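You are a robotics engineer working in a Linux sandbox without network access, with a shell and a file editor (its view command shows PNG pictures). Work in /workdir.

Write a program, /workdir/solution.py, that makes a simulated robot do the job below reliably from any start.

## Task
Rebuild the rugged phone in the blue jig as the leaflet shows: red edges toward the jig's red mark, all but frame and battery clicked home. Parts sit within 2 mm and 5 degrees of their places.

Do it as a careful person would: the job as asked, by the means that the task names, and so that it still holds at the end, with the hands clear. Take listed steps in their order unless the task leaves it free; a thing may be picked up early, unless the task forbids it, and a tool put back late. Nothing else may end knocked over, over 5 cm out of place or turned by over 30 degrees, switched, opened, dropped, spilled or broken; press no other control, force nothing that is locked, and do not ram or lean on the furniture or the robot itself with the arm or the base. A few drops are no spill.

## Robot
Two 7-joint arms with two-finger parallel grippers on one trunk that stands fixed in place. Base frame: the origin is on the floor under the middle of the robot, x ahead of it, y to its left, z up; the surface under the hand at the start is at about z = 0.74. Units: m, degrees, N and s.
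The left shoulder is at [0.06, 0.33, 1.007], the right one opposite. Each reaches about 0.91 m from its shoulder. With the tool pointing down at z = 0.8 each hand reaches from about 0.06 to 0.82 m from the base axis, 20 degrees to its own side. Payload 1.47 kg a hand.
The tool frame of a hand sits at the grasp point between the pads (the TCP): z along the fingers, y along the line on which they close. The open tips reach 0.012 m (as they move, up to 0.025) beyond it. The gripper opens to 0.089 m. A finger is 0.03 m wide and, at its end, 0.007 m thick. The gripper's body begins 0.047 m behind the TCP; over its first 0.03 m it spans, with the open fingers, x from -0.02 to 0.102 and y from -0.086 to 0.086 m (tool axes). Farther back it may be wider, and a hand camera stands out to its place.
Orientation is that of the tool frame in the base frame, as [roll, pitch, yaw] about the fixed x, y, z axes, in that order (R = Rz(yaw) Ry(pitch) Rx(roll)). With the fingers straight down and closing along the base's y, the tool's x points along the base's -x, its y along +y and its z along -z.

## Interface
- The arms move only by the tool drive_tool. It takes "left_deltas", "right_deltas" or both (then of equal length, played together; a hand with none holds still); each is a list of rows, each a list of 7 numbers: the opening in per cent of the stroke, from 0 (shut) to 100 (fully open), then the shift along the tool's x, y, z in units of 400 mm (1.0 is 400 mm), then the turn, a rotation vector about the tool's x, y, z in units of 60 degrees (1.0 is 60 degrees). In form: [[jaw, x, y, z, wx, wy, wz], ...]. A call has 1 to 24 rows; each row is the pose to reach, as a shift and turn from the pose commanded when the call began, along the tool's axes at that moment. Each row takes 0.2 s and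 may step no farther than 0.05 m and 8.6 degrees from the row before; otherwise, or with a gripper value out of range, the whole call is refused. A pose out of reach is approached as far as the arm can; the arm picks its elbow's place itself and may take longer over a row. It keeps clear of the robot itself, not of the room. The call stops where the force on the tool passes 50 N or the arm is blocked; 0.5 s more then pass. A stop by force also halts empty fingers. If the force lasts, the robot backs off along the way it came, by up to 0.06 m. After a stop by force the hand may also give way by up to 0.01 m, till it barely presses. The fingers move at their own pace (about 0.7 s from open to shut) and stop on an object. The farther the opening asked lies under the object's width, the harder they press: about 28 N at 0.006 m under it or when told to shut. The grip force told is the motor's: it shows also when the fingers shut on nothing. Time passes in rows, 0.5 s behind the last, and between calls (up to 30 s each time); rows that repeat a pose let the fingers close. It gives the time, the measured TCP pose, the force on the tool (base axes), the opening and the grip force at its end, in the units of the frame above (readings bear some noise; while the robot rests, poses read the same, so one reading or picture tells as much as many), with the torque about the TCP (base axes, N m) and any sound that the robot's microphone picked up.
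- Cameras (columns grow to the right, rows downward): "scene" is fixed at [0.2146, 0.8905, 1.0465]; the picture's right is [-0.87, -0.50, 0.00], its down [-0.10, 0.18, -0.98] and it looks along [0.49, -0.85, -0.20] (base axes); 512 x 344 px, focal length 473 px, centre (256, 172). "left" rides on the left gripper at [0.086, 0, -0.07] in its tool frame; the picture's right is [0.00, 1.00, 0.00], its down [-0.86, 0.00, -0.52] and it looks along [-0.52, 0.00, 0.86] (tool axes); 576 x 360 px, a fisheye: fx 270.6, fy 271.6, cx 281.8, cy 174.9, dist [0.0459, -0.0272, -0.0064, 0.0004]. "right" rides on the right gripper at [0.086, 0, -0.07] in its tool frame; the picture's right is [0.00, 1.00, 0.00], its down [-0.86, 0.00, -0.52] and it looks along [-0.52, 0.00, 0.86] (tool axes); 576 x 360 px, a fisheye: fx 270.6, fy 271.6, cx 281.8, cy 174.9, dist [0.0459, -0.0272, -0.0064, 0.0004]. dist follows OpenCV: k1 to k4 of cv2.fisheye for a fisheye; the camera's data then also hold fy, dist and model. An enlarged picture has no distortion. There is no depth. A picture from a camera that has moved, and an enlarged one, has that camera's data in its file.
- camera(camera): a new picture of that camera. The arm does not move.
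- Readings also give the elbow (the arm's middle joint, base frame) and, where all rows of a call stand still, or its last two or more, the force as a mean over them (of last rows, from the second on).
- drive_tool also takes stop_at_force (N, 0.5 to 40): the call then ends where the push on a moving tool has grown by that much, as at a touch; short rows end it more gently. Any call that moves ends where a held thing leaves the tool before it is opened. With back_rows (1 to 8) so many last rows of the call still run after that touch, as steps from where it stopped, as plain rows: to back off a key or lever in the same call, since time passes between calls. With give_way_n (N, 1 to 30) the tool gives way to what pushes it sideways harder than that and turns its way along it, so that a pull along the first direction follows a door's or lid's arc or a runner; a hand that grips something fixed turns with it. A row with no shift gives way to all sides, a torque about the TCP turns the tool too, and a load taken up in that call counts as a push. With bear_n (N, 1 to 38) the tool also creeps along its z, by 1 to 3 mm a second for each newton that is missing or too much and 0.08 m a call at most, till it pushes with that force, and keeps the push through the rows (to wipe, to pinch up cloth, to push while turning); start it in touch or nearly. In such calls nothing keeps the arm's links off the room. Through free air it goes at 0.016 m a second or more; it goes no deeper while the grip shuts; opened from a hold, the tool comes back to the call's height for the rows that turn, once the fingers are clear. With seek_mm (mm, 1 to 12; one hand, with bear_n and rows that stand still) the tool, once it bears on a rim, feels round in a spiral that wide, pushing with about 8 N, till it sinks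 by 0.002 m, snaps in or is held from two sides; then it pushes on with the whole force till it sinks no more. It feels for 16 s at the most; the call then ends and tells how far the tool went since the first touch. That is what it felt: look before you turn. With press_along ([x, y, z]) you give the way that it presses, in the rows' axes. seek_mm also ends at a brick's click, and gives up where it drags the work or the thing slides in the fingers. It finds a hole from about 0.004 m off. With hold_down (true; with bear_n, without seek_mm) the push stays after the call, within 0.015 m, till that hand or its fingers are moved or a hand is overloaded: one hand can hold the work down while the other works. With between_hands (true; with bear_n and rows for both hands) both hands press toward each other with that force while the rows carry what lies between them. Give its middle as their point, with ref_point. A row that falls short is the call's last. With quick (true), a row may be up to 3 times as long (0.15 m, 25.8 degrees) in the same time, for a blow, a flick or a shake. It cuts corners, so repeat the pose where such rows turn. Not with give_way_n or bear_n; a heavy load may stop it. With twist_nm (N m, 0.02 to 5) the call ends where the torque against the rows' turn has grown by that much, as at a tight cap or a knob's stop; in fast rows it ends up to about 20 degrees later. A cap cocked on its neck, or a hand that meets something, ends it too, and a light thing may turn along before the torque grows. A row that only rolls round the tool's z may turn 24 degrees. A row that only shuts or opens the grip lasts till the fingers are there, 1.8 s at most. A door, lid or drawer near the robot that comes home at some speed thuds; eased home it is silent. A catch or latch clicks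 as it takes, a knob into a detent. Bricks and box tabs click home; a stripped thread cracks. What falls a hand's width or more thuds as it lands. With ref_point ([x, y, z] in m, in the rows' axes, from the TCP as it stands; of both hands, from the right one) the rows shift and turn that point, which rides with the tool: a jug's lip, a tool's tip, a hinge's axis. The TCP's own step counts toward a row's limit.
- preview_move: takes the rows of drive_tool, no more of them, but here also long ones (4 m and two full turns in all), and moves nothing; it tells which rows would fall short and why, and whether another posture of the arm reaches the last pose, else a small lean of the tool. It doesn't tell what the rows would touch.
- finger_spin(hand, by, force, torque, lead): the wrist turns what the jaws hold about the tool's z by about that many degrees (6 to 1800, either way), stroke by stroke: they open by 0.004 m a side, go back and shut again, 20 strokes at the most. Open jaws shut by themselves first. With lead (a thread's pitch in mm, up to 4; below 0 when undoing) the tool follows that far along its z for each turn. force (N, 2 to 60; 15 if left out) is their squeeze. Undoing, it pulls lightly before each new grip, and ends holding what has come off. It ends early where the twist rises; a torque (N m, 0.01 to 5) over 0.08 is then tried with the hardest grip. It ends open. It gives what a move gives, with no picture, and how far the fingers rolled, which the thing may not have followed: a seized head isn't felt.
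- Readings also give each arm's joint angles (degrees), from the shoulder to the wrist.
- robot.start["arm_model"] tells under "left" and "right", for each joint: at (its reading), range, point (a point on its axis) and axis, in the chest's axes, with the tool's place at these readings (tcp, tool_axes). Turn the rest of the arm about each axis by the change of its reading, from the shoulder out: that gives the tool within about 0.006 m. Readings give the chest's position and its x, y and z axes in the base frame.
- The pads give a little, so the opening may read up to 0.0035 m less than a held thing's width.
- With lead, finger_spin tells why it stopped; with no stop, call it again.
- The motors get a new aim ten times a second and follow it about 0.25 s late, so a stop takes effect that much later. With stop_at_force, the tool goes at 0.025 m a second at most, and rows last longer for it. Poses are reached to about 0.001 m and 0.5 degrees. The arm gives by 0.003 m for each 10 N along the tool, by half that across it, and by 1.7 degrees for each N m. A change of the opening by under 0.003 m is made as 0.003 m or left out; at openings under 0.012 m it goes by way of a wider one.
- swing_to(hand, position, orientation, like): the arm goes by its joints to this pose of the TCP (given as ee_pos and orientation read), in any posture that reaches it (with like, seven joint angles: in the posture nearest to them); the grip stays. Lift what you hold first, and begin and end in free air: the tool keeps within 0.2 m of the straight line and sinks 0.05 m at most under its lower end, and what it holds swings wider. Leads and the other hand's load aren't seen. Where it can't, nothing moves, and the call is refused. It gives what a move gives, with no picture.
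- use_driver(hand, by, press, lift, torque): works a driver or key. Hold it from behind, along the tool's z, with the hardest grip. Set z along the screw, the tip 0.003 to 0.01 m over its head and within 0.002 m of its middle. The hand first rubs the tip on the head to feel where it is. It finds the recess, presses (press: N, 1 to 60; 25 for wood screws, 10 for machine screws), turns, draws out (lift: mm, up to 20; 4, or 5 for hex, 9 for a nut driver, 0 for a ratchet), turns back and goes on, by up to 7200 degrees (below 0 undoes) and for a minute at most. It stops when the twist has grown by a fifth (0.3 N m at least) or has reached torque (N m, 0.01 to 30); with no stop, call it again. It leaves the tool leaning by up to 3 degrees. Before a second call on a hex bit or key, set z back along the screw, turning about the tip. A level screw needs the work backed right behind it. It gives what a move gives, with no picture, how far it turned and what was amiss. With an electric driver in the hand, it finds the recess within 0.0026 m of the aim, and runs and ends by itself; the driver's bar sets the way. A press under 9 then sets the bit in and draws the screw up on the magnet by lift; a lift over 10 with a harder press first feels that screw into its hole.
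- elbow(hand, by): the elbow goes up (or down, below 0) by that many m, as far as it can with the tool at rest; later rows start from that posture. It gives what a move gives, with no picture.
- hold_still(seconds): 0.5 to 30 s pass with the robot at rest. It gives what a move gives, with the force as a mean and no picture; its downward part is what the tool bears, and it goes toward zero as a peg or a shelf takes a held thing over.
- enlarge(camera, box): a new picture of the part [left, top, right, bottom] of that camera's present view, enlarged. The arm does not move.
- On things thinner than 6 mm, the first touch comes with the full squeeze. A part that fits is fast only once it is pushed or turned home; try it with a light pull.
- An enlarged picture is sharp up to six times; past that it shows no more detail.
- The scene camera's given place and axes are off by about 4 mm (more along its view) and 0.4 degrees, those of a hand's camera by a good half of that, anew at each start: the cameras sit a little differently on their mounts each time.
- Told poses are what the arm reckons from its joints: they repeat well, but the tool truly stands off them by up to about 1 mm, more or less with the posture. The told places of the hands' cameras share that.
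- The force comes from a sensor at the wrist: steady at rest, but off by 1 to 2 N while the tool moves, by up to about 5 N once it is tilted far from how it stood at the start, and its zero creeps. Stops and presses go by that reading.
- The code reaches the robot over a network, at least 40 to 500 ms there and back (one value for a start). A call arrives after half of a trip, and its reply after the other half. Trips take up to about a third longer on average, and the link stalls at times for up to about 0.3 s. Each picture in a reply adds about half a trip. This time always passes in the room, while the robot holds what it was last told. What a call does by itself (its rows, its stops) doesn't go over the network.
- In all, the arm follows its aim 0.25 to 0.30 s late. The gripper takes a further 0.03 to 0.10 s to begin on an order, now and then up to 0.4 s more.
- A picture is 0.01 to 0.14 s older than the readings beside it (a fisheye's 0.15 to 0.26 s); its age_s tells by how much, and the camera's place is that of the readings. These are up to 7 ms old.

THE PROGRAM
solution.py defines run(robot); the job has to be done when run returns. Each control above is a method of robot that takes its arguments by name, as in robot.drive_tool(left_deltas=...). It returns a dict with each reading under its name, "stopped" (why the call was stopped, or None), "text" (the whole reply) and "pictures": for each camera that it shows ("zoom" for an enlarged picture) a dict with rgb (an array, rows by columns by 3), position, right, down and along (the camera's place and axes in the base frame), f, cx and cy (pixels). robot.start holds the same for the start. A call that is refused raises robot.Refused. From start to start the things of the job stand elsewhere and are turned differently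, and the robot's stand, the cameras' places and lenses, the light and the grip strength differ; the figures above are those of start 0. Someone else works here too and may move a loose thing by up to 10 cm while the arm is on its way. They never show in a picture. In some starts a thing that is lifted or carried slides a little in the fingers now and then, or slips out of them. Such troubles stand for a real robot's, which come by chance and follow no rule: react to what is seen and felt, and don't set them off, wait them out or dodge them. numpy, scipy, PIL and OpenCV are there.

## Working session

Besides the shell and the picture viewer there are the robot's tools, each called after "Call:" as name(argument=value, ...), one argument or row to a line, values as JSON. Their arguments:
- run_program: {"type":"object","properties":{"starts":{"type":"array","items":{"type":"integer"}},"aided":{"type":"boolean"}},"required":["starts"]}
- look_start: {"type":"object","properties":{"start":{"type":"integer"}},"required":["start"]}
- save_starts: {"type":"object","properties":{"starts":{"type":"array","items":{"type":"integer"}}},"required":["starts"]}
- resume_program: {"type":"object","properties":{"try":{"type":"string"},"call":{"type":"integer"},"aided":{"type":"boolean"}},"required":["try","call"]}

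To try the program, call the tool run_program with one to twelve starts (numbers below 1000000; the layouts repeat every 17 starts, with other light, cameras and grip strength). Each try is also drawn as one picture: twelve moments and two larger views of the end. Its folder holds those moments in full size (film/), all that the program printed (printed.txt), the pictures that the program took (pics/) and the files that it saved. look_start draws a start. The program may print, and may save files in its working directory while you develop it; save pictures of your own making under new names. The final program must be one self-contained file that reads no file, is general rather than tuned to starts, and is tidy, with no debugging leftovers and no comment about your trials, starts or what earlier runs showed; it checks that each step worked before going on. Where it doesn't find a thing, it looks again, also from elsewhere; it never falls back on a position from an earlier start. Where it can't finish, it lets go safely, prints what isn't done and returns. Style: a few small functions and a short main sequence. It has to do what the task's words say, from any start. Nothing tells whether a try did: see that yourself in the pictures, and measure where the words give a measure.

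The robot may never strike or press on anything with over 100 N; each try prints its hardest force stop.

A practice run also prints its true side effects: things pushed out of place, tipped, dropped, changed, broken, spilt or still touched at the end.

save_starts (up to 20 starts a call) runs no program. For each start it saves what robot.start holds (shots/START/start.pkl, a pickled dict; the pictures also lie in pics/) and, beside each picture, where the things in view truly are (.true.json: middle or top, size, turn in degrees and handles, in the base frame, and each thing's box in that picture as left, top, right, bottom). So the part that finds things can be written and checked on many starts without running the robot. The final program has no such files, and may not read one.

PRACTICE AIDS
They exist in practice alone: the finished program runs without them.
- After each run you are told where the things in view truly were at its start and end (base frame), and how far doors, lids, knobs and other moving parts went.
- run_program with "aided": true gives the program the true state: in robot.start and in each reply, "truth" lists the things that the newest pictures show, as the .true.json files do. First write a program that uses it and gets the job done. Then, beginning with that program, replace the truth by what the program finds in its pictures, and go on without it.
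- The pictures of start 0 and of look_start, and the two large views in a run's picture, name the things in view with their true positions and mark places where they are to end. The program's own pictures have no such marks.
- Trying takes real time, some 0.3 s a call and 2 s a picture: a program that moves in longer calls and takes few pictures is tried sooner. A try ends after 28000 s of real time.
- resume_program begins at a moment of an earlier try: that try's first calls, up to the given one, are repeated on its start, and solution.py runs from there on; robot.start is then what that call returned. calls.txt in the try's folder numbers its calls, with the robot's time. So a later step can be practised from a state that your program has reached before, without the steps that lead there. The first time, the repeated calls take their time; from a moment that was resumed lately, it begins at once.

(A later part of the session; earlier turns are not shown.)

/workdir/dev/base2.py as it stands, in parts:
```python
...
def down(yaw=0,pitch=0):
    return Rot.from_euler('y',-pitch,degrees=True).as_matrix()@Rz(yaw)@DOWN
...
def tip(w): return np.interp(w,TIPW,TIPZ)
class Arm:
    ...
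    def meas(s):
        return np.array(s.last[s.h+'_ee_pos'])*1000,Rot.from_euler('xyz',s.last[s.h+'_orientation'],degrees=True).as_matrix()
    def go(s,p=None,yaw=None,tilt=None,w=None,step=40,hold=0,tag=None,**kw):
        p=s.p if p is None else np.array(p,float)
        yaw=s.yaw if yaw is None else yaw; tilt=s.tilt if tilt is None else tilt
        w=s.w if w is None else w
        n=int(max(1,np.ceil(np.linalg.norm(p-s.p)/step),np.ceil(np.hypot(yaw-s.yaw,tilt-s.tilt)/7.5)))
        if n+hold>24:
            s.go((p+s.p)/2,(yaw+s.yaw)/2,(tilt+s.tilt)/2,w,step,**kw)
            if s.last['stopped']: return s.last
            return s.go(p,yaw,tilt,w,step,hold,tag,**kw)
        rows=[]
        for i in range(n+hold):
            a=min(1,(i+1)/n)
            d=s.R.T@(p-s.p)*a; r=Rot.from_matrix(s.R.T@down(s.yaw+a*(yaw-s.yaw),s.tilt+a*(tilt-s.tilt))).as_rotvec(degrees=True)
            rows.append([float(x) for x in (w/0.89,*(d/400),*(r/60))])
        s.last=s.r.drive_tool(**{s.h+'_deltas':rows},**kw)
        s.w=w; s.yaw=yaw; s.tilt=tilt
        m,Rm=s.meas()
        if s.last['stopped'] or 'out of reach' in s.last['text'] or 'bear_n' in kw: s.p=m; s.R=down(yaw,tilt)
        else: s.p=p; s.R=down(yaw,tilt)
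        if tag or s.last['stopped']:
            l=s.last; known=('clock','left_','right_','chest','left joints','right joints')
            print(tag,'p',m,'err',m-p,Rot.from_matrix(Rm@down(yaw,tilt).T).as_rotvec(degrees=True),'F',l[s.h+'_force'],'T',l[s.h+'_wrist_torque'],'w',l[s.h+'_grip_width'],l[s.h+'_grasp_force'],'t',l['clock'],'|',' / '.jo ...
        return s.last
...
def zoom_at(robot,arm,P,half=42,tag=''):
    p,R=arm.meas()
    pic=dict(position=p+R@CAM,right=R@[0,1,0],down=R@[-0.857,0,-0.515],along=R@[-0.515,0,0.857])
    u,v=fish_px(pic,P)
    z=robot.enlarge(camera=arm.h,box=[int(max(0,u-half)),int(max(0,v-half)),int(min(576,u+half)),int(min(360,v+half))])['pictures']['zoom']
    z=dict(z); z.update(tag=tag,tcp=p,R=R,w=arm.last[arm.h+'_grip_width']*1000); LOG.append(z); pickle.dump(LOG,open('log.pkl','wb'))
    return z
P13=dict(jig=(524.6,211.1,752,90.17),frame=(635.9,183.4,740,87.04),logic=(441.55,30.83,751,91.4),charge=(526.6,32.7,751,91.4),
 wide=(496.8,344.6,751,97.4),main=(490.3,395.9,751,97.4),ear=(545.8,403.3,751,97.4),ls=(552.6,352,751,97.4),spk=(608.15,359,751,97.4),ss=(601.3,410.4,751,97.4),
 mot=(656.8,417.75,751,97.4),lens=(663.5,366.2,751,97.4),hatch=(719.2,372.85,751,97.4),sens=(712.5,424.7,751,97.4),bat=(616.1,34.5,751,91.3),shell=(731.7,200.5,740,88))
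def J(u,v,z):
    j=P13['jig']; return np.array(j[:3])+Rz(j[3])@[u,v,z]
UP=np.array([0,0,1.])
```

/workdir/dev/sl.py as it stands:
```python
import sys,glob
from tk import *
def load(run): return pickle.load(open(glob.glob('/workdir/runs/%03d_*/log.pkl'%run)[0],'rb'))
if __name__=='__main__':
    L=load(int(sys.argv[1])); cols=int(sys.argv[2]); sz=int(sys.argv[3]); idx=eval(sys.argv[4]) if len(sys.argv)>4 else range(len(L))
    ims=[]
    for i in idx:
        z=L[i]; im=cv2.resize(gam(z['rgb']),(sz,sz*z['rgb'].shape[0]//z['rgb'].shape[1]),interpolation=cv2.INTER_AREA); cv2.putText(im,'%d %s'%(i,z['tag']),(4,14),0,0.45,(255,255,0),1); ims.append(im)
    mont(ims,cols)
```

Call:
resume_program(
  try="010_start13",
  call=44,
)

```text
start 13: the program ran to its end; ended at 195 s after 76 calls; force stops 0; side effects: none; picture: runs/011_start13/film.png
truly, at the start (base frame, m): screen frame middle [0.636, 0.182, 0.744], turned -93.0 degrees; thick battery middle [0.616, 0.034, 0.755], turned -89.0 degrees; logic board middle [0.441, 0.03, 0.753], turned -89.0 degrees; charging board middle [0.526, 0.032, 0.753], turned -89.0 degrees; main camera middle [0.491, 0.395, 0.754], turned -83.0 degrees; wide camera middle [0.497, 0.344, 0.754], turned -83.0 degrees; earpiece middle [0.546, 0.403, 0.754], turned -83.0 degrees; large shield middle [0.553, 0.351, 0.753], turned -83.0 degrees; small shield middle [0.602, 0.41, 0.753], turned -83.0 degrees; loudspeaker middle [0.609, 0.358, 0.754], turned -83.0 degrees; vibration motor middle [0.657, 0.417, 0.754], turned -83.0 degrees; back shell middle [0.732, 0.2, 0.747], turned -92.0 degrees; lens cover middle [0.664, 0.365, 0.753], turned -83.0 degrees; finger sensor middle [0.713, 0.424, 0.753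], turned -83.0 degrees; card hatch middle [0.72, 0.372, 0.753], turned -83.0 degrees; microscope head middle [0.564, -0.085, 0.8], turned -90.0 degrees
truly, at the end (base frame, m): screen frame middle [0.525, 0.21, 0.756], turned -90.0 degrees; thick battery middle [0.616, 0.034, 0.755], turned -89.0 degrees; logic board middle [0.525, 0.254, 0.761], turned -90.0 degrees; charging board middle [0.525, 0.156, 0.762], turned -90.0 degrees; main camera middle [0.539, 0.267, 0.765], turned -90.0 degrees; wide camera middle [0.522, 0.267, 0.765], turned -90.0 degrees; earpiece middle [0.507, 0.268, 0.766], turned -90.0 degrees; large shield middle [0.553, 0.351, 0.753], turned -83.0 degrees; small shield middle [0.602, 0.41, 0.753], turned -83.0 degrees; loudspeaker middle [0.609, 0.358, 0.754], turned -83.0 degrees; vibration motor middle [0.657, 0.417, 0.754], turned -83.0 degrees; back shell middle [0.732, 0.2, 0.747], turned -92.0 degrees; lens cover middle [0.664, 0.365, 0.753], turned -83.0 degrees; finger sensor middle [0.713, 0.424, 0.753], turned -83.0 degrees; card hatch middle [0.72, 0.372, 0.753], turned -83.0 degrees; long parts board middle [0.605, 0.384, 0.745], turned -83.0 degrees
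): the force on the tool changed 
push 8 p [507.4 268.  789.2] err [ 0.2  0.  20. ] [-0.1  -0.2  -0.07] F [-0.1, 0.4, 1.1] T [-0.05, 0.03, 0.0] w 0.0128 21.5 t 148.6 | stopped in row 4 (left hand): the force on the tool changed 
push 14 p [507.8 267.9 788.6] err [ 0.4 -0.1 19.4] [ 0.   -0.4  -0.07] F [0.0, 0.2, 0.9] T [-0.05, 0.03, 0.0] w 0.0128 21.6 t 151.0 | stopped in row 9 (left hand): the force on the tool changed 
push 20 p [507.6 267.8 788.4] err [-0.2 -0.1 19.8] [-0.1   0.1  -0.07] F [-0.8, 0.3, 3.7] T [-0.03, 0.05, -0.01] w 0.0128 21.4 t 153.9 | stopped in row 11 (left hand): the force on the tool changed
push 26 p [508.1 267.7 788.3] err [ 0.5 -0.1 19.9] [ 0.1  -0.1  -0.17] F [-1.1, 0.3, 5.0] T [-0.01, 0.03, -0.01] w 0.0128 21.7 t 157.2 | stopped in row 13 (left hand): the force on the tool changed
push 32 p [508.2 267.5 788.3] err [ 0.1 -0.2 20. ] [ 0.1  -0.1  -0.17] F [-1.4, 0.5, 6.0] T [0.0, 0.01, 0.0] w 0.0128 21.5 t 160.8 | stopped in row 15 (left hand): the force on the tool changed
push 38 p [508.3 267.2 788.4] err [ 0.1 -0.3 20.1] [ 0.1  -0.1  -0.17] F [-2.2, 1.2, 7.1] T [-0.06, -0.03, -0.01] w 0.0128 21.6 t 164.9 | stopped in row 17 (left hand): the force on the tool changed
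open p [508.2 267.2 788.5] err [-0.1  0.   0.1] [ 0.1   0.   -0.17] F [0.2, 0.1, 0.4] T [-0.02, 0.03, 0.0] w 0.0172 0.0 t 167.4 | 
main down p [488.8 396.8 777.2] err [-1.5   0.9  -1.11] [-0.17 -0.22 -0.  ] F [0.0, -0.1, 0.5] T [0.01, 0.01, 0.0] w 0.022 0.1 t 176.2 | 
shut p [488.8 396.8 777.2] err [-1.5   0.9  -1.11] [-0.17 -0.22 -0.  ] F [0.0, 0.1, 0.7] T [-0.03, 0.0, 0.0] w 0.014 19.2 t 178.3 | 
hover p [536.7 270.1 792.9] err [-1.73  1.96 -1.41] [-0.   -0.    0.23] F [0.1, 0.0, 0.4] T [-0.01, 0.01, -0.01] w 0.014 18.8 t 185.3 | 
touch [538.43 268.14 788.31] p [536.8 270.1 792.4] err [-1.63  1.96  7.09] [-0.   -0.    0.23] F [-0.2, 0.4, 0.9] T [-0.04, 0.01, -0.01] w 0.014 19.0 t 186.9 | stopped in row 4 (left hand): the force on the tool changed 
push 8 p [537.  270.1 791.6] err [ 0.2  0.  19.2] [-0.   -0.    0.23] F [-0.4, 0.3, 2.1] T [-0.02, 0.06, -0.02] w 0.014 19.3 t 188.7 | stopped in row 6 (left hand): the force on the tool changed 
push 14 p [537.4 269.  788. ] err [ 0.4 -1.1 16.4] [-0.1  -0.1   0.13] F [0.7, -2.0, 0.9] T [-0.1, -0.04, -0.01] w 0.014 19.4 t 191.0 | heard: snap / stopped in row 8 (left hand): the force on the
open p [536.8 268.8 788.1] err [-0.6 -0.2  0.1] [-0.2  -0.1   0.13] F [-0.1, 0.2, 0.6] T [-0.02, 0.01, -0.02] w 0.0184 0.1 t 193.7 |
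```

```bash
cd /workdir/dev; grep -v "^\[{" ../runs/011_start13/printed.txt | cut -c1-200 | sed 's/stopped in row/sir/; s/(left hand).*//' | head -36; python sl.py 11 4 390 "[0,3,6,9,1,4,7,10,2,5,8,11]"
```

```text
charge down p [526.4  32.3 775. ] err [-0.2  -0.4   0.41] [-0.1 -0.  -0. ] F [-0.3, 0.1, 0.0] T [-0.02, -0.03, -0.01] w 0.0568 0.2 t 75.2 | 
shut p [526.4  32.3 775.2] err [-0.2  -0.4   0.61] [-0.1 -0.  -0. ] F [0.0, -0.2, 0.2] T [0.03, 0.0, -0.01] w 0.05 27.4 t 77.3 | 
hover p [524.7 155.5 787.9] err [-0.06 -0.6   0.51] [ 0.   -0.2   0.03] F [-0.1, 0.1, -0.1] T [-0.02, -0.02, -0.01] w 0.05 28.0 t 83.1 | 
touch [524.76 156.1  781.39] p [524.7 155.7 783.9] err [-0.06 -0.4   5.51] [ 0.   -0.2   0.13] F [-0.2, -0.1, 0.4] T [0.0, 0.01, -0.01] w 0.05 27.1 t 85.4 | sir 7 
push 8 p [524.7 155.7 783.9] err [ 0.  0. 20.] [ 0.   -0.2   0.13] F [-0.3, 0.4, 1.0] T [-0.02, 0.07, 0.0] w 0.05 27.8 t 87.1 | sir 5 
push 14 p [524.7 155.6 783.9] err [ 0.  -0.1 20. ] [ 0.   -0.2   0.13] F [-0.1, 0.4, 0.0] T [-0.05, 0.0, 0.0] w 0.05 27.8 t 89.3 | sir 8 
push 20 p [524.8 155.4 783.9] err [ 0.1 -0.2 20. ] [ 0.   -0.2   0.13] F [-0.1, 0.6, 0.8] T [-0.05, 0.03, -0.01] w 0.05 27.2 t 92.1 | sir 11 
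push 26 p [524.6 155.8 783.8] err [-0.2  0.4 19.9] [ 0.   -0.1   0.13] F [-0.5, 0.2, 1.0] T [0.0, 0.0, -0.01] w 0.05 27.2 t 95.2 | sir 12 
push 32 p [524.9 155.8 783.8] err [ 0.3  0.  20. ] [ 0.1  -0.1  -0.07] F [-0.5, 0.9, 1.6] T [-0.04, 0.05, -0.03] w 0.05 27.4 t 98.9 | sir 15 
push 38 p [525.1 155.6 783.8] err [ 0.2 -0.2 20. ] [ 0.2   0.   -0.27] F [-1.4, 0.8, 3.2] T [-0.06, 0.08, -0.02] w 0.05 27.2 t 103.2 | sir 18 
open p [524.8 156.1 783. ] err [-0.3  0.5 -0.8] [-0.3  -0.1   0.23] F [0.0, 0.1, 0.2] T [-0.03, 0.0, -0.01] w 0.054 0.1 t 104.9 | 
wide down p [496.5 345.  777.3] err [-0.3   0.4  -0.91] [-0.07 -0.21 -0.1 ] F [0.0, 0.1, 0.0] T [-0.01, 0.0, -0.01] w 0.018 0.1 t 112.2 | 
shut p [496.4 345.  777.4] err [-0.4   0.4  -0.81] [-0.07 -0.21 -0.1 ] F [0.1, 0.1, 0.1] T [-0.02, 0.02, -0.01] w 0.01 19.3 t 114.3 | 
hover p [521.  268.1 793.2] err [-0.83  0.01 -1.01] [-0.2  -0.1   0.23] F [0.0, 0.2, 0.1] T [-0.04, 0.01, -0.01] w 0.01 19.7 t 119.6 | 
touch [521.83 268.09 788.21] p [521.3 268.4 788.9] err [-0.53  0.31  3.69] [-0.2  -0.1   0.23] F [0.1, 0.3, 0.7] T [-0.05, 0.01, 0.0] w 0.01 19.3 t 122.0 | sir 7 
push 8 p [522.1 268.3 788.9] err [ 0.8 -0.1 20. ] [-0.2  -0.1   0.13] F [-0.3, 0.1, 1.4] T [-0.02, 0.06, 0.0] w 0.01 19.6 t 123.8 | sir 6 
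push 14 p [521.8 268.3 788.3] err [-0.3  0.  19.4] [-0.1  -0.    0.23] F [-0.6, 0.4, 1.5] T [-0.04, 0.06, 0.0] w 0.01 20.3 t 126.4 | heard: snap / sir 9 
open p [521.  268.1 788.4] err [-0.8 -0.2  0.1] [-0.1  -0.1   0.13] F [0.3, 0.2, 1.0] T [-0.01, -0.03, 0.0] w 0.014 0.1 t 128.3 | 
ear down p [545.1 403.7 777.7] err [-0.7   0.4  -0.58] [-0.17 -0.22  0.2 ] F [0.1, 0.1, 0.2] T [-0.02, 0.01, 0.0] w 0.0212 0.0 t 137.2 | 
shut p [545.1 403.7 777.8] err [-0.7   0.4  -0.48] [-0.17 -0.22  0.2 ] F [0.1, 0.0, 0.3] T [-0.01, 0.02, 0.0] w 0.0128 21.3 t 139.4 | 
hover p [506.7 268.3 794. ] err [-0.73  0.25 -0.28] [-0.1  -0.2  -0.07] F [0.1, 0.0, 0.2] T [0.0, 0.03, -0.01] w 0.0128 21.8 t 144.8 | 
touch [507.43 268.05 788.28] p [507.2 268.  789.2] err [-0.23 -0.05  3.92] [-0.1  -0.2  -0.07] F [-0.1, 0.1, 0.6] T [-0.01, 0.0, 0.0] w 0.0128 21.2 t 147.1 | sir 7 
push 8 p [507.4 268.  789.2] err [ 0.2  0.  20. ] [-0.1  -0.2  -0.07] F [-0.1, 0.4, 1.1] T [-0.05, 0.03, 0.0] w 0.0128 21.5 t 148.6 | sir 4 
push 14 p [507.8 267.9 788.6] err [ 0.4 -0.1 19.4] [ 0.   -0.4  -0.07] F [0.0, 0.2, 0.9] T [-0.05, 0.03, 0.0] w 0.0128 21.6 t 151.0 | sir 9 
push 20 p [507.6 267.8 788.4] err [-0.2 -0.1 19.8] [-0.1   0.1  -0.07] F [-0.8, 0.3, 3.7] T [-0.03, 0.05, -0.01] w 0.0128 21.4 t 153.9 | sir 11 
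push 26 p [508.1 267.7 788.3] err [ 0.5 -0.1 19.9] [ 0.1  -0.1  -0.17] F [-1.1, 0.3, 5.0] T [-0.01, 0.03, -0.01] w 0.0128 21.7 t 157.2 | sir 13 
push 32 p [508.2 267.5 788.3] err [ 0.1 -0.2 20. ] [ 0.1  -0.1  -0.17] F [-1.4, 0.5, 6.0] T [0.0, 0.01, 0.0] w 0.0128 21.5 t 160.8 | sir 15 
push 38 p [508.3 267.2 788.4] err [ 0.1 -0.3 20.1] [ 0.1  -0.1  -0.17] F [-2.2, 1.2, 7.1] T [-0.06, -0.03, -0.01] w 0.0128 21.6 t 164.9 | sir 17 
open p [508.2 267.2 788.5] err [-0.1  0.   0.1] [ 0.1   0.   -0.17] F [0.2, 0.1, 0.4] T [-0.02, 0.03, 0.0] w 0.0172 0.0 t 167.4 | 
main down p [488.8 396.8 777.2] err [-1.5   0.9  -1.11] [-0.17 -0.22 -0.  ] F [0.0, -0.1, 0.5] T [0.01, 0.01, 0.0] w 0.022 0.1 t 176.2 | 
shut p [488.8 396.8 777.2] err [-1.5   0.9  -1.11] [-0.17 -0.22 -0.  ] F [0.0, 0.1, 0.7] T [-0.03, 0.0, 0.0] w 0.014 19.2 t 178.3 | 
hover p [536.7 270.1 792.9] err [-1.73  1.96 -1.41] [-0.   -0.    0.23] F [0.1, 0.0, 0.4] T [-0.01, 0.01, -0.01] w 0.014 18.8 t 185.3 | 
touch [538.43 268.14 788.31] p [536.8 270.1 792.4] err [-1.63  1.96  7.09] [-0.   -0.    0.23] F [-0.2, 0.4, 0.9] T [-0.04, 0.01, -0.01] w 0.014 19.0 t 186.9 | sir 4 
push 8 p [537.  270.1 791.6] err [ 0.2  0.  19.2] [-0.   -0.    0.23] F [-0.4, 0.3, 2.1] T [-0.02, 0.06, -0.02] w 0.014 19.3 t 188.7 | sir 6 
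push 14 p [537.4 269.  788. ] err [ 0.4 -1.1 16.4] [-0.1  -0.1   0.13] F [0.7, -2.0, 0.9] T [-0.1, -0.04, -0.01] w 0.014 19.4 t 191.0 | heard: snap / sir 8 
open p [536.8 268.8 788.1] err [-0.6 -0.2  0.1] [-0.2  -0.1   0.13] F [-0.1, 0.2, 0.6] T [-0.02, 0.01, -0.02] w 0.0184 0.1 t 193.7 | 
```

View /tmp/a.png

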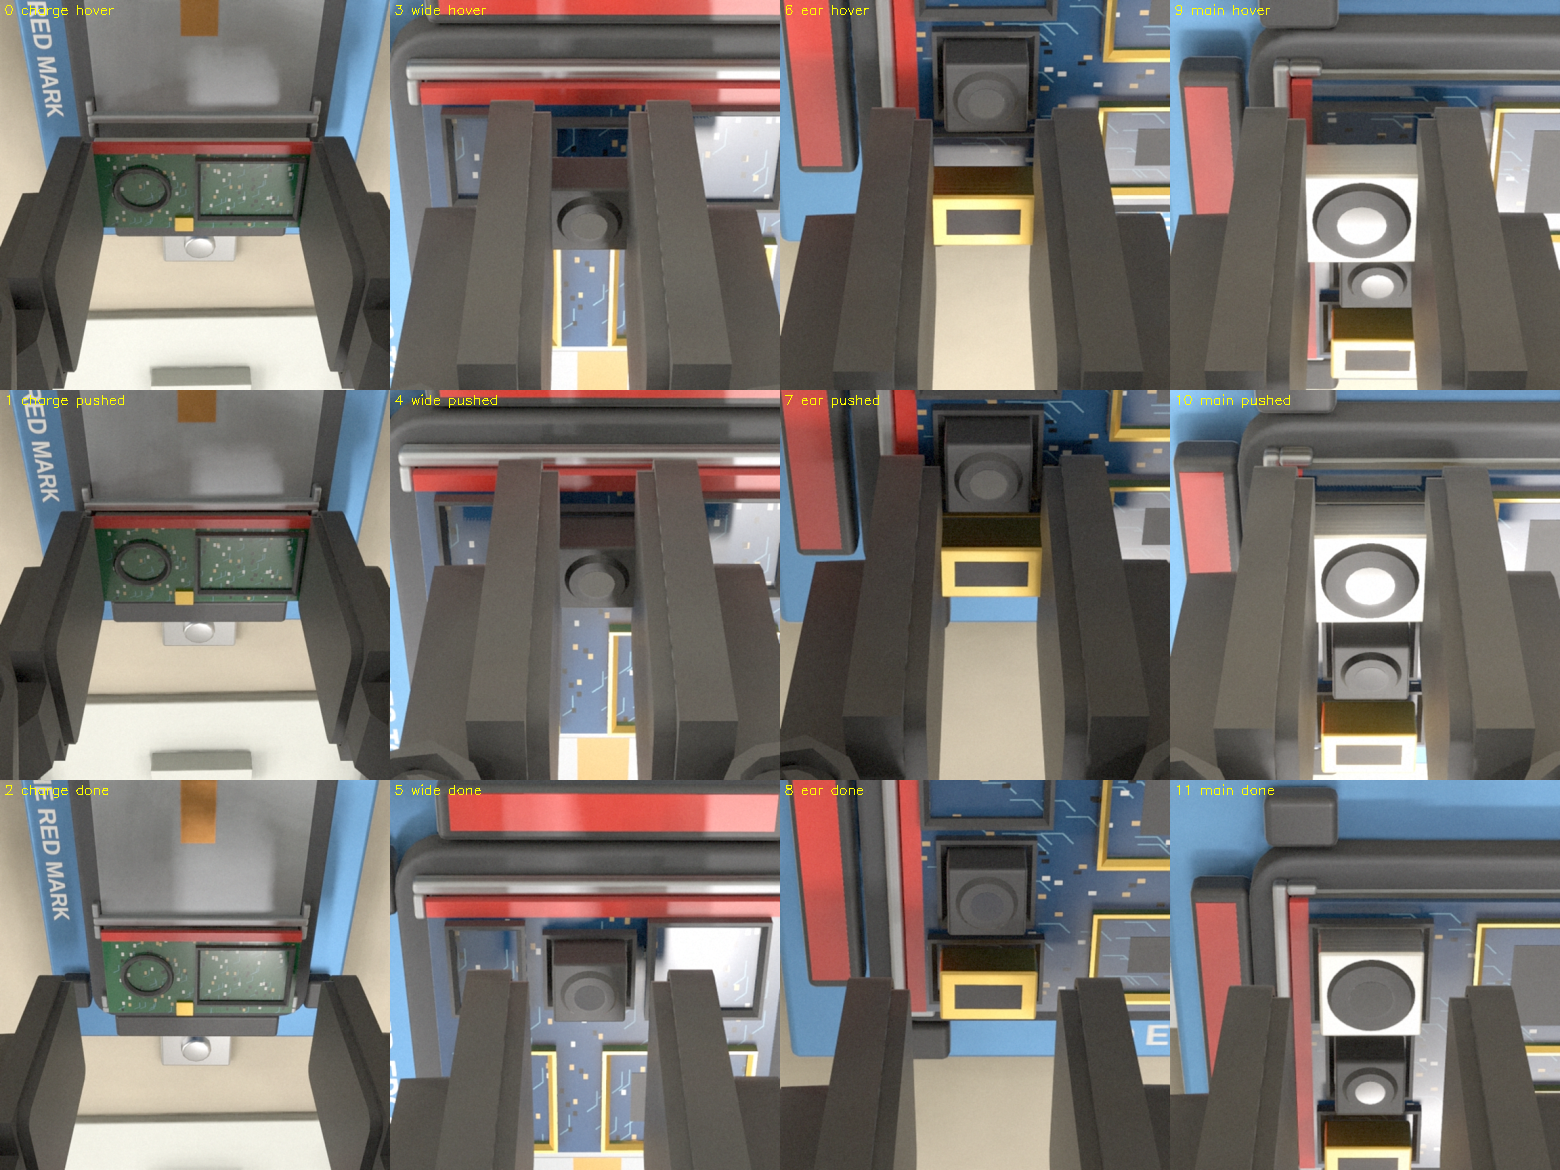

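```bash
cd /workdir/dev; tail -1 ../runs/011_start13/calls.txt; python - <<'EOF'
s=open('base2.py').read()
s=s.replace("""        if s.last['stopped'] or 'out of reach' in s.last['text'] or 'bear_n' in kw: s.p=m; s.R=down(yaw,tilt)
""","""        if 'out of reach' in s.last['text'] or 'bear_n' in kw: s.p=m; s.R=down(yaw,tilt)
        elif s.last['stopped']:
            e=(p-s.p)/max(1e-9,np.linalg.norm(p-s.p)); s.p=s.p+e*((m-s.p)@e); s.R=down(yaw,tilt)
""")
s=s.replace("""    def go(s,""","""    def at(s,p,*a,**kw):
        tag=kw.pop('tag',None); s.go(p,*a,hold=2,**kw)
        e=np.array(p)-s.meas()[0]; s.p=s.p-e*(abs(e)>0.4)*0.8
        return s.go(p,hold=2,tag=tag)
    def go(s,""")
open('base2.py','w').write(s)
EOF
cat > e4.py <<'EOF'
def press(robot,L,name,top,turn=0,h=50):
    q=top+UP*tip(0)
    L.go([*L.p[:2],max(L.p[2],q[2]+20)]); L.go(q+UP*20,P13['jig'][3]-180+turn,w=0,hold=4); L.at(q+UP*5)
    L.go(q-UP*4,step=1,stop_at_force=2,tag=name+' ptouch %s'%q)
    for f in (6,10,15,20,25,30,35,40):
        r=L.go(L.p-UP*22,step=1,stop_at_force=f,tag='press %d'%f)
        if 'snap' in r['text']: break
    L.go(L.p+UP*20); L.go(w=50,hold=3); zoom_at(robot,L,top,h,name+' pressed')
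def move(robot,L,name,W,grip,tgt,turn=0,op=8,off=(0,0)):
    x,y,z,a=P13[name]; yaw=a-180+turn; p=np.array([x,y,z+grip+tip(W)])
    h=50 if W<30 else 90
    L.go([*L.p[:2],830]); L.go([x,y,830],yaw,w=W+op); L.at(p+UP*8); L.go(p,step=4,hold=2,stop_at_force=4,tag=name+' down')
    L.go(w=max(0,W-8),hold=5,tag='shut')
    L.go(p+UP*15,step=5)
    L.go([x,y,830]); q=tgt+UP*(grip+tip(W))+[*off,0]; L.go([*q[:2],830],P13['jig'][3]-180+turn)
    L.at(q+UP*(6 if name!='shell' else 15),tag='hover')
    zoom_at(robot,L,tgt+UP*5,h,name+' hover')
    L.go(q-UP*3,step=1,stop_at_force=3,tag='touch %s'%q)
    L.go(w=W+4,hold=3); L.go(L.p+UP*20,hold=3); r=L.last; zoom_at(robot,L,tgt,h,name+' put')
    return q
def run(robot):
    L=Arm(robot,'left')
    press(robot,L,'charge',J(-55,0,10.5),h=90)
    press(robot,L,'ear',J(57,17,15))
    move(robot,L,'ls',20,1.8,J(32,-11,9)); press(robot,L,'ls',J(32,-11,13))
    move(robot,L,'ss',12,1.8,J(32,15,9)); press(robot,L,'ss',J(32,15,13))
    move(robot,L,'spk',22,2.5,J(-55,-11,9)); press(robot,L,'spk',J(-55,-11,15))
    move(robot,L,'mot',10,2.2,J(-55,14,9)); press(robot,L,'mot',J(-55,14,14))
    move(robot,L,'bat',50,4,J(-11,0,5.8))
EOF
cat base2.py e4.py > ../solution.py
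```

```text
120 195.3 s enlarge
```

Call:
resume_program(
  try="011_start13",
  call=120,
)

```text
start 13: the program ran to its end; ended at 414 s after 147 calls; force stops 0; side effects: none; picture: runs/012_start13/film.png
truly, at the start (base frame, m): screen frame middle [0.636, 0.182, 0.744], turned -93.0 degrees; thick battery middle [0.616, 0.034, 0.755], turned -89.0 degrees; logic board middle [0.441, 0.03, 0.753], turned -89.0 degrees; charging board middle [0.526, 0.032, 0.753], turned -89.0 degrees; main camera middle [0.491, 0.395, 0.754], turned -83.0 degrees; wide camera middle [0.497, 0.344, 0.754], turned -83.0 degrees; earpiece middle [0.546, 0.403, 0.754], turned -83.0 degrees; large shield middle [0.553, 0.351, 0.753], turned -83.0 degrees; small shield middle [0.602, 0.41, 0.753], turned -83.0 degrees; loudspeaker middle [0.609, 0.358, 0.754], turned -83.0 degrees; vibration motor middle [0.657, 0.417, 0.754], turned -83.0 degrees; back shell middle [0.732, 0.2, 0.747], turned -92.0 degrees; lens cover middle [0.664, 0.365, 0.753], turned -83.0 degrees; finger sensor middle [0.713, 0.424, 0.753], turned -83.0 degrees; card hatch middle [0.72, 0.372, 0.753], turned -83.0 degrees; microscope head middle [0.564, -0.085, 0.8], turned -90.0 degrees
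truly, at the end (base frame, m): screen frame middle [0.525, 0.21, 0.756], turned -90.0 degrees; thick battery middle [0.525, 0.199, 0.762], turned -90.0 degrees; logic board middle [0.525, 0.254, 0.761], turned -90.0 degrees; charging board middle [0.525, 0.155, 0.761], turned -90.0 degrees; main camera middle [0.539, 0.267, 0.765], turned -90.0 degrees; wide camera middle [0.522, 0.267, 0.765], turned -90.0 degrees; earpiece middle [0.508, 0.267, 0.765], turned -90.0 degrees; large shield middle [0.536, 0.242, 0.764], turned -90.0 degrees; small shield middle [0.51, 0.242, 0.764], turned -90.0 degrees; loudspeaker middle [0.536, 0.155, 0.765], turned -90.0 degrees; vibration motor middle [0.511, 0.155, 0.764], turned -90.0 degrees; back shell middle [0.732, 0.2, 0.747], turned -92.0 degrees; lens cover middle [0.664, 0.365, 0.753], turned -83.0 degrees; finger sensor middle [0.713, 0.424, 0.753], turned -83.0 degrees; card hatch middle [0.72, 0.372, 0.753], turned -83.0 degrees; narrow parts board middle [0.531, 0.032, 0.745], turned -89.0 degrees
 | stopped in row 5 (left hand): the force on the tool changed 
press 6 p [536.1 156.  794.1] err [ 0.34 -0.13 22.  ] [0.1  0.   0.03] F [-0.2, 0.5, 1.9] T [-0.07, 0.04, 0.0] w 0.0 22.3 t 343.6 | stopped in row 6 (left hand): the force on the tool changed 
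press 10 p [535.8 155.7 792.9] err [ 0.04 -0.43 20.8 ] [0.2  0.   0.03] F [-0.6, 0.8, 1.7] T [-0.06, 0.0, -0.01] w 0.0 22.0 t 346.0 | heard: snap / stopped in row 8 (left hand): the force on the
mot down p [656.7 417.7 778.2] err [-0.1  -0.05 -0.01] [-0.03  0.2  -0.3 ] F [0.3, 0.4, 0.5] T [-0.06, 0.04, 0.0] w 0.018 0.1 t 356.5 | 
shut p [656.7 417.6 778.2] err [-0.1  -0.15 -0.01] [-0.03  0.2  -0.3 ] F [0.2, 0.3, 0.6] T [-0.05, 0.03, 0.0] w 0.01 18.3 t 358.6 | 
hover p [509.7 155.8 794.7] err [-1.06 -0.26  0.49] [ 0.2   0.1  -0.17] F [0.0, 0.2, 0.5] T [-0.04, -0.01, 0.0] w 0.01 17.6 t 368.1 | 
touch [510.76 156.06 788.21] p [509.9 155.9 789.9] err [-0.86 -0.16  4.69] [ 0.2   0.1  -0.17] F [0.1, 0.1, 0.7] T [-0.03, 0.0, 0.01] w 0.01 18.3 t 370.2 | stopped in row 7 (left hand): the force on the tool changed 
mot ptouch [510.76 156.06 790.1 ] p [510.5 155.3 793. ] err [-0.26 -0.76  6.9 ] [ 0.2   0.1  -0.17] F [0.0, 0.2, 1.1] T [-0.04, 0.0, 0.01] w 0.0 22.2 t 380.5 | stopped in row 4 (left hand): the force on the tool changed 
press 6 p [511.  155.2 792.9] err [ 0.24 -0.86 21.9 ] [ 0.2   0.1  -0.17] F [-0.7, 0.5, 1.6] T [-0.05, -0.07, 0.0] w 0.0 22.4 t 382.2 | stopped in row 5 (left hand): the force on the tool changed 
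press 10 p [510.9 155.2 792.9] err [ 0.14 -0.86 22.  ] [ 0.2  -0.1  -0.17] F [-0.4, 0.7, 2.5] T [-0.06, 0.01, 0.0] w 0.0 22.4 t 384.3 | stopped in row 7 (left hand): the force on the tool changed 
press 15 p [510.5 155.2 791.7] err [-0.26 -0.86 20.8 ] [ 0.2  -0.1  -0.17] F [-0.6, 0.6, 2.1] T [-0.05, 0.01, 0.0] w 0.0 22.1 t 387.1 | heard: snap / stopped in row 11 (left hand): the force on th
bat down p [615.9  34.1 777.5] err [-0.2  -0.4  -0.39] [ 0.2  0.2 -0.1] F [0.0, 0.3, 0.5] T [-0.06, 0.01, 0.0] w 0.0576 0.0 t 397.1 | 
shut p [615.9  34.1 777.7] err [-0.2  -0.4  -0.19] [ 0.2  0.2 -0.1] F [0.2, 0.2, 0.5] T [-0.05, 0.04, 0.0] w 0.05 27.8 t 399.2 | 
hover p [525.1 200.1 790.4] err [ 0.47 -0.   -0.29] [0.1  0.1  0.03] F [-0.1, 0.2, 0.0] T [-0.03, -0.02, 0.0] w 0.05 27.9 t 408.1 | 
touch [524.63 200.1  784.69] p [524.8 200.1 785.9] err [ 0.17 -0.    4.21] [0.1  0.2  0.03] F [-0.4, 0.2, -0.1] T [-0.02, 0.01, 0.0] w 0.05 27.2 t 410.5 | stopped in row 7 (left hand): the force on the tool changed
```

```bash
cd /workdir/dev; grep -v "^\[{" ../runs/012_start13/printed.txt | sed 's/stopped in row/sir/; s/(left hand).*//; s/ T \[[^]]*\]//; s/err \[[^]]*\] \[[^]]*\]//' | cut -c1-150 | grep -v "^shut\|^hover" | head -42; python sl.py 12 4 390 "[0,1,3,4,6,7,9,10,12,13,14,15]"
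```

```text
charge ptouch [524.76 156.1  786.6 ] p [525.3 156.5 789. ]  F [0.1, 0.4, 0.9] w 0.0 21.1 t 204.6 | sir 5 
press 6 p [525.6 156.3 789. ]  F [-0.2, 0.1, 1.2] w 0.0 20.6 t 206.2 | sir 5 
press 10 p [525.6 156.1 789. ]  F [-0.3, 0.4, 1.8] w 0.0 22.2 t 208.4 | sir 7 
press 15 p [526.1 156.1 788.7]  F [-0.4, 0.0, 3.5] w 0.0 21.6 t 210.9 | sir 10 
press 20 p [525.8 156.4 787.7]  F [-1.2, 0.7, 2.7] w 0.0 22.2 t 214.1 | heard: snap / sir 12 
ear ptouch [507.43 268.05 791.1 ] p [508.4 267.9 793.6]  F [-0.3, 0.2, 1.0] w 0.0 21.9 t 224.3 | sir 5 
press 6 p [508.3 267.6 793.6]  F [-0.1, 0.2, 1.6] w 0.0 21.5 t 225.9 | sir 4 
press 10 p [508.7 267.8 793.5]  F [-0.5, 0.3, 1.6] w 0.0 22.1 t 227.9 | sir 7 
press 15 p [508.6 267.5 793.4]  F [-0.6, 0.4, 3.6] w 0.0 22.2 t 230.5 | sir 9 
press 20 p [508.6 267.4 793.4]  F [-0.6, 0.4, 4.1] w 0.0 22.5 t 233.4 | sir 11 
press 25 p [508.1 267.3 792.2]  F [-1.4, 1.0, 4.1] w 0.0 22.1 t 236.9 | heard: snap / sir 14 
ls down p [553.5 351.8 778.1]  F [0.0, 0.4, 0.6] w 0.028 0.0 t 247.9 | 
touch [535.51 243.13 787.95] p [536.  243.1 789.9]  F [-0.1, 0.0, 2.0] w 0.02 28.0 t 258.4 | sir 7 
ls ptouch [535.51 243.13 789.1 ] p [535.4 243.1 791.9]  F [-0.3, 0.1, 1.2] w 0.0 22.1 t 268.7 | sir 4 
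press 6 p [535.6 242.9 791.8]  F [-0.5, 0.0, 1.7] w 0.0 21.6 t 270.2 | sir 4 
press 10 p [535.2 242.7 790.9]  F [-0.7, 0.2, 1.7] w 0.0 22.2 t 272.2 | heard: snap / sir 7 
ss down p [601.6 410.1 777.6]  F [0.0, 0.3, 0.6] w 0.0204 0.0 t 282.1 | 
touch [509.51 243.06 787.86] p [510.  242.7 789.2]  F [-0.1, 0.4, 1.0] w 0.012 18.4 t 293.0 | sir 8 
ss ptouch [509.51 243.06 789.1 ] p [508.7 243.1 792. ]  F [-0.2, 0.3, 0.7] w 0.0 21.7 t 303.3 | sir 4 
press 6 p [509.1 243.  791.9]  F [-0.3, 0.3, 1.8] w 0.0 21.4 t 304.9 | sir 5 
press 10 p [509.2 242.9 791.8]  F [-0.5, 0.2, 2.4] w 0.0 22.3 t 306.9 | sir 7 
press 15 p [508.9 242.9 790.8]  F [-0.3, 0.4, 1.9] w 0.0 22.2 t 309.1 | heard: snap / sir 8 
spk down p [608.4 359.1 779. ]  F [0.0, 0.5, 0.5] w 0.0304 0.2 t 318.9 | 
touch [535.76 156.13 788.6 ] p [536.2 156.6 790.6]  F [0.0, 0.4, 0.9] w 0.022 27.0 t 331.4 | sir 6 
spk ptouch [535.76 156.13 791.1 ] p [536.2 155.8 794.1]  F [-0.1, 0.5, 1.1] w 0.0 21.8 t 341.9 | sir 5 
press 6 p [536.1 156.  794.1]  F [-0.2, 0.5, 1.9] w 0.0 22.3 t 343.6 | sir 6 
press 10 p [535.8 155.7 792.9]  F [-0.6, 0.8, 1.7] w 0.0 22.0 t 346.0 | heard: snap / sir 8 
mot down p [656.7 417.7 778.2]  F [0.3, 0.4, 0.5] w 0.018 0.1 t 356.5 | 
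touch [510.76 156.06 788.21] p [509.9 155.9 789.9]  F [0.1, 0.1, 0.7] w 0.01 18.3 t 370.2 | sir 7 
mot ptouch [510.76 156.06 790.1 ] p [510.5 155.3 793. ]  F [0.0, 0.2, 1.1] w 0.0 22.2 t 380.5 | sir 4 
press 6 p [511.  155.2 792.9]  F [-0.7, 0.5, 1.6] w 0.0 22.4 t 382.2 | sir 5 
press 10 p [510.9 155.2 792.9]  F [-0.4, 0.7, 2.5] w 0.0 22.4 t 384.3 | sir 7 
press 15 p [510.5 155.2 791.7]  F [-0.6, 0.6, 2.1] w 0.0 22.1 t 387.1 | heard: snap / sir 11 
bat down p [615.9  34.1 777.5]  F [0.0, 0.3, 0.5] w 0.0576 0.0 t 397.1 | 
touch [524.63 200.1  784.69] p [524.8 200.1 785.9]  F [-0.4, 0.2, -0.1] w 0.05 27.2 t 410.5 | sir 7 
```

View /tmp/a.png

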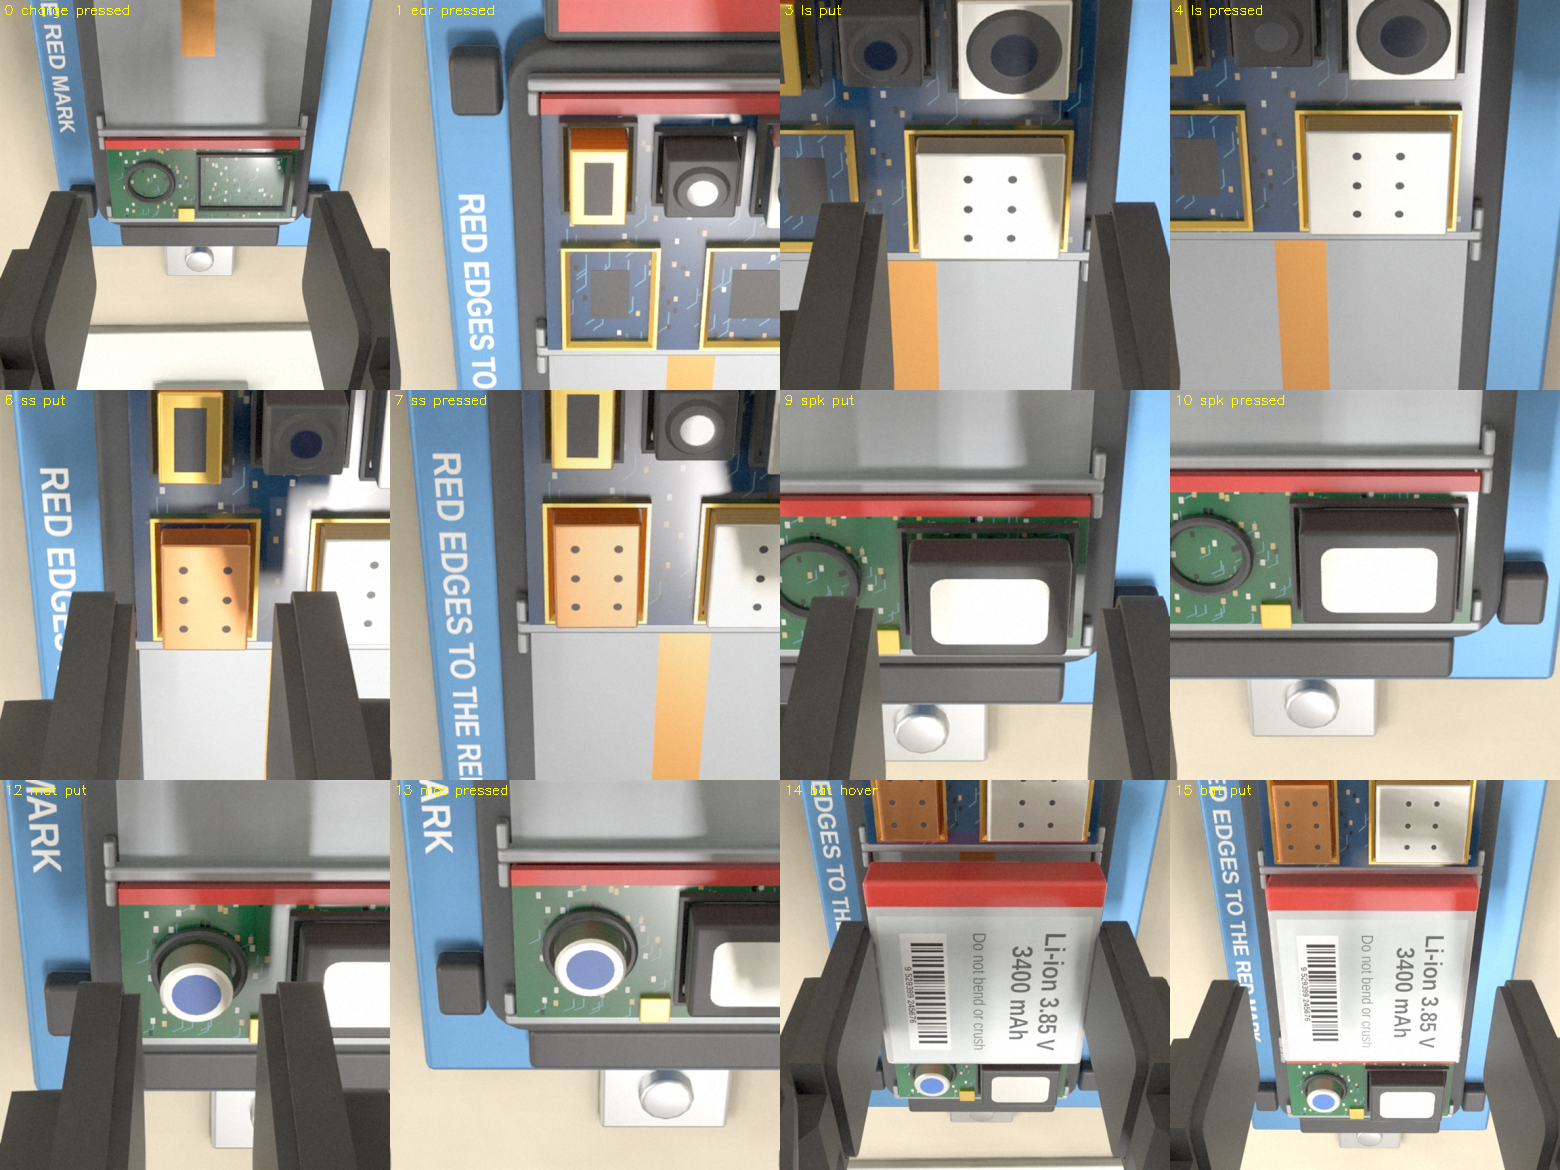

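```bash
cd /workdir/dev; tail -1 ../runs/012_start13/calls.txt; python - <<'EOF'
s=open('e4.py').read()
s=s[:s.index('def run')]+"""def run(robot):
    L=Arm(robot,'left')
    move(robot,L,'shell',60,6,J(0,0,5.8)); zoom_at(robot,L,J(0,0,0),130,'shell'); press(robot,L,'shell',J(0,0,20),h=130)
    move(robot,L,'lens',36,1.8,J(57,-6,19.5)); press(robot,L,'lens',J(57,-6,23.5),h=70)
    move(robot,L,'sens',13,2.2,J(26,0,19.5)); press(robot,L,'sens',J(26,0,24))
    move(robot,L,'hatch',34,1.8,J(-46,0,19.5)); press(robot,L,'hatch',J(-46,0,23.5),h=70)
    L.go(L.p+UP*100,w=89)
"""
open('e5.py','w').write(s)
EOF
cat base2.py e5.py > ../solution.py
```

```text
267 413.6 s enlarge
```

Call:
resume_program(
  try="012_start13",
  call=267,
)

```text
start 13: the program ran to its end; ended at 608 s after 118 calls; force stops 0; side effects: none; picture: runs/013_start13/film.png
truly, at the start (base frame, m): screen frame middle [0.636, 0.182, 0.744], turned -93.0 degrees; thick battery middle [0.616, 0.034, 0.755], turned -89.0 degrees; logic board middle [0.441, 0.03, 0.753], turned -89.0 degrees; charging board middle [0.526, 0.032, 0.753], turned -89.0 degrees; main camera middle [0.491, 0.395, 0.754], turned -83.0 degrees; wide camera middle [0.497, 0.344, 0.754], turned -83.0 degrees; earpiece middle [0.546, 0.403, 0.754], turned -83.0 degrees; large shield middle [0.553, 0.351, 0.753], turned -83.0 degrees; small shield middle [0.602, 0.41, 0.753], turned -83.0 degrees; loudspeaker middle [0.609, 0.358, 0.754], turned -83.0 degrees; vibration motor middle [0.657, 0.417, 0.754], turned -83.0 degrees; back shell middle [0.732, 0.2, 0.747], turned -92.0 degrees; lens cover middle [0.664, 0.365, 0.753], turned -83.0 degrees; finger sensor middle [0.713, 0.424, 0.753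], turned -83.0 degrees; card hatch middle [0.72, 0.372, 0.753], turned -83.0 degrees; microscope head middle [0.564, -0.085, 0.8], turned -90.0 degrees
truly, at the end (base frame, m): screen frame middle [0.525, 0.21, 0.756], turned -90.0 degrees; thick battery middle [0.526, 0.199, 0.762], turned -90.0 degrees; logic board middle [0.525, 0.254, 0.761], turned -90.0 degrees; charging board middle [0.525, 0.155, 0.761], turned -90.0 degrees; main camera middle [0.539, 0.267, 0.765], turned -90.0 degrees; wide camera middle [0.523, 0.267, 0.765], turned -90.0 degrees; earpiece middle [0.508, 0.267, 0.765], turned -90.0 degrees; large shield middle [0.536, 0.242, 0.764], turned -90.0 degrees; small shield middle [0.51, 0.242, 0.764], turned -90.0 degrees; loudspeaker middle [0.536, 0.155, 0.765], turned -90.0 degrees; vibration motor middle [0.511, 0.155, 0.764], turned -90.0 degrees; back shell middle [0.525, 0.21, 0.765], turned -90.0 degrees; lens cover middle [0.531, 0.267, 0.774], turned -90.0 degrees; finger sensor middle [0.525, 0.236, 0.774], turned -72.0 degrees; card hatch middle [0.525, 0.164, 0.774], turned -90.0 degrees; narrow parts board middle [0.531, 0.032, 0.745], turned -89.0 degrees
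8 t 548.8 | stopped in row 6 (left hand): the force on the tool changed 
press 6 p [524.9 236.8 801.9] err [ 0.38 -0.3  21.9 ] [-0.1  -0.1  -0.17] F [-0.3, 0.1, 1.3] T [-0.03, 0.0, 0.0] w 0.0 21.6 t 550.3 | stopped in row 5 (left hand): the force on the tool changed 
press 10 p [524.6 237.  800.9] err [ 0.08 -0.1  21.  ] [-0.1  -0.1  -0.17] F [-0.3, 0.4, 1.8] T [-0.05, 0.0, 0.01] w 0.0 21.8 t 552.5 | heard: snap / stopped in row 8 (left hand): the force on the
hatch down p [719.5 372.7 778. ] err [ 0.3  -0.15  0.6 ] [ 0.01 -0.1  -0.1 ] F [0.0, 0.3, 0.7] T [-0.05, 0.0, 0.0] w 0.042 0.1 t 563.0 | 
shut p [719.6 372.7 778.2] err [ 0.4  -0.15  0.8 ] [ 0.01 -0.1  -0.1 ] F [0.4, 0.1, 0.5] T [-0.01, 0.07, 0.0] w 0.034 27.8 t 565.1 | 
hover p [524.6 165.4 803.7] err [-0.14  0.3  -0.2 ] [ 0.1  -0.1  -0.17] F [0.0, 0.2, 0.4] T [-0.04, 0.0, 0.0] w 0.034 27.5 t 573.8 | 
touch [524.74 165.1  797.9 ] p [524.7 165.1 799.3] err [-0.04 -0.    4.4 ] [ 0.1  -0.1  -0.17] F [0.0, -0.1, 0.8] T [-0.07, -0.01, 0.0] w 0.034 27.7 t 576.0 | stopped in row 7 (left hand): the force on the tool changed 
hatch ptouch [524.74 165.1  799.6 ] p [524.5 165.3 801.7] err [-0.24  0.2   6.1 ] [ 0.1  -0.1  -0.17] F [-0.1, 0.1, 0.7] T [-0.02, -0.02, 0.0] w 0.0 22.0 t 586.8 | stopped in row 5 (left hand): the force on the tool changed 
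press 6 p [525.  165.1 801.7] err [ 0.26 -0.   22.  ] [ 0.1  -0.1  -0.17] F [-0.1, 0.1, 0.8] T [-0.03, -0.01, 0.0] w 0.0 22.5 t 588.4 | stopped in row 5 (left hand): the force on the tool changed 
press 10 p [525.5 164.8 801.8] err [ 0.76 -0.3  22.1 ] [ 0.1  -0.1  -0.17] F [-0.8, 0.3, 1.7] T [-0.04, 0.01, 0.0] w 0.0 21.7 t 590.4 | stopped in row 6 (left hand): the force on the tool changed 
press 15 p [525.6 164.8 801.8] err [ 0.86 -0.3  22.  ] [ 0.1  -0.1  -0.17] F [-1.0, 0.5, 2.2] T [0.0, -0.01, 0.0] w 0.0 21.8 t 593.0 | stopped in row 10 (left hand): the force on the tool changed
press 20 p [525.6 164.5 801.7] err [ 0.86 -0.6  21.9 ] [ 0.1  -0.1  -0.17] F [-0.8, 0.8, 3.1] T [-0.05, 0.06, 0.01] w 0.0 22.2 t 596.2 | stopped in row 13 (left hand): the force on the tool changed
press 25 p [525.6 165.  801.8] err [ 0.86 -0.1  22.1 ] [ 0.1  -0.1  -0.17] F [-0.2, 0.5, 2.3] T [-0.07, 0.07, 0.01] w 0.0 22.1 t 599.8 | stopped in row 14 (left hand): the force on the tool changed
press 30 p [525.5 164.5 800.9] err [ 0.76 -0.6  21.1 ] [ 0.1  -0.1  -0.17] F [-0.2, 0.8, 3.0] T [-0.03, 0.07, 0.01] w 0.0 22.1 t 603.7 | heard: snap / stopped in row 16 (left hand): the force on th
```

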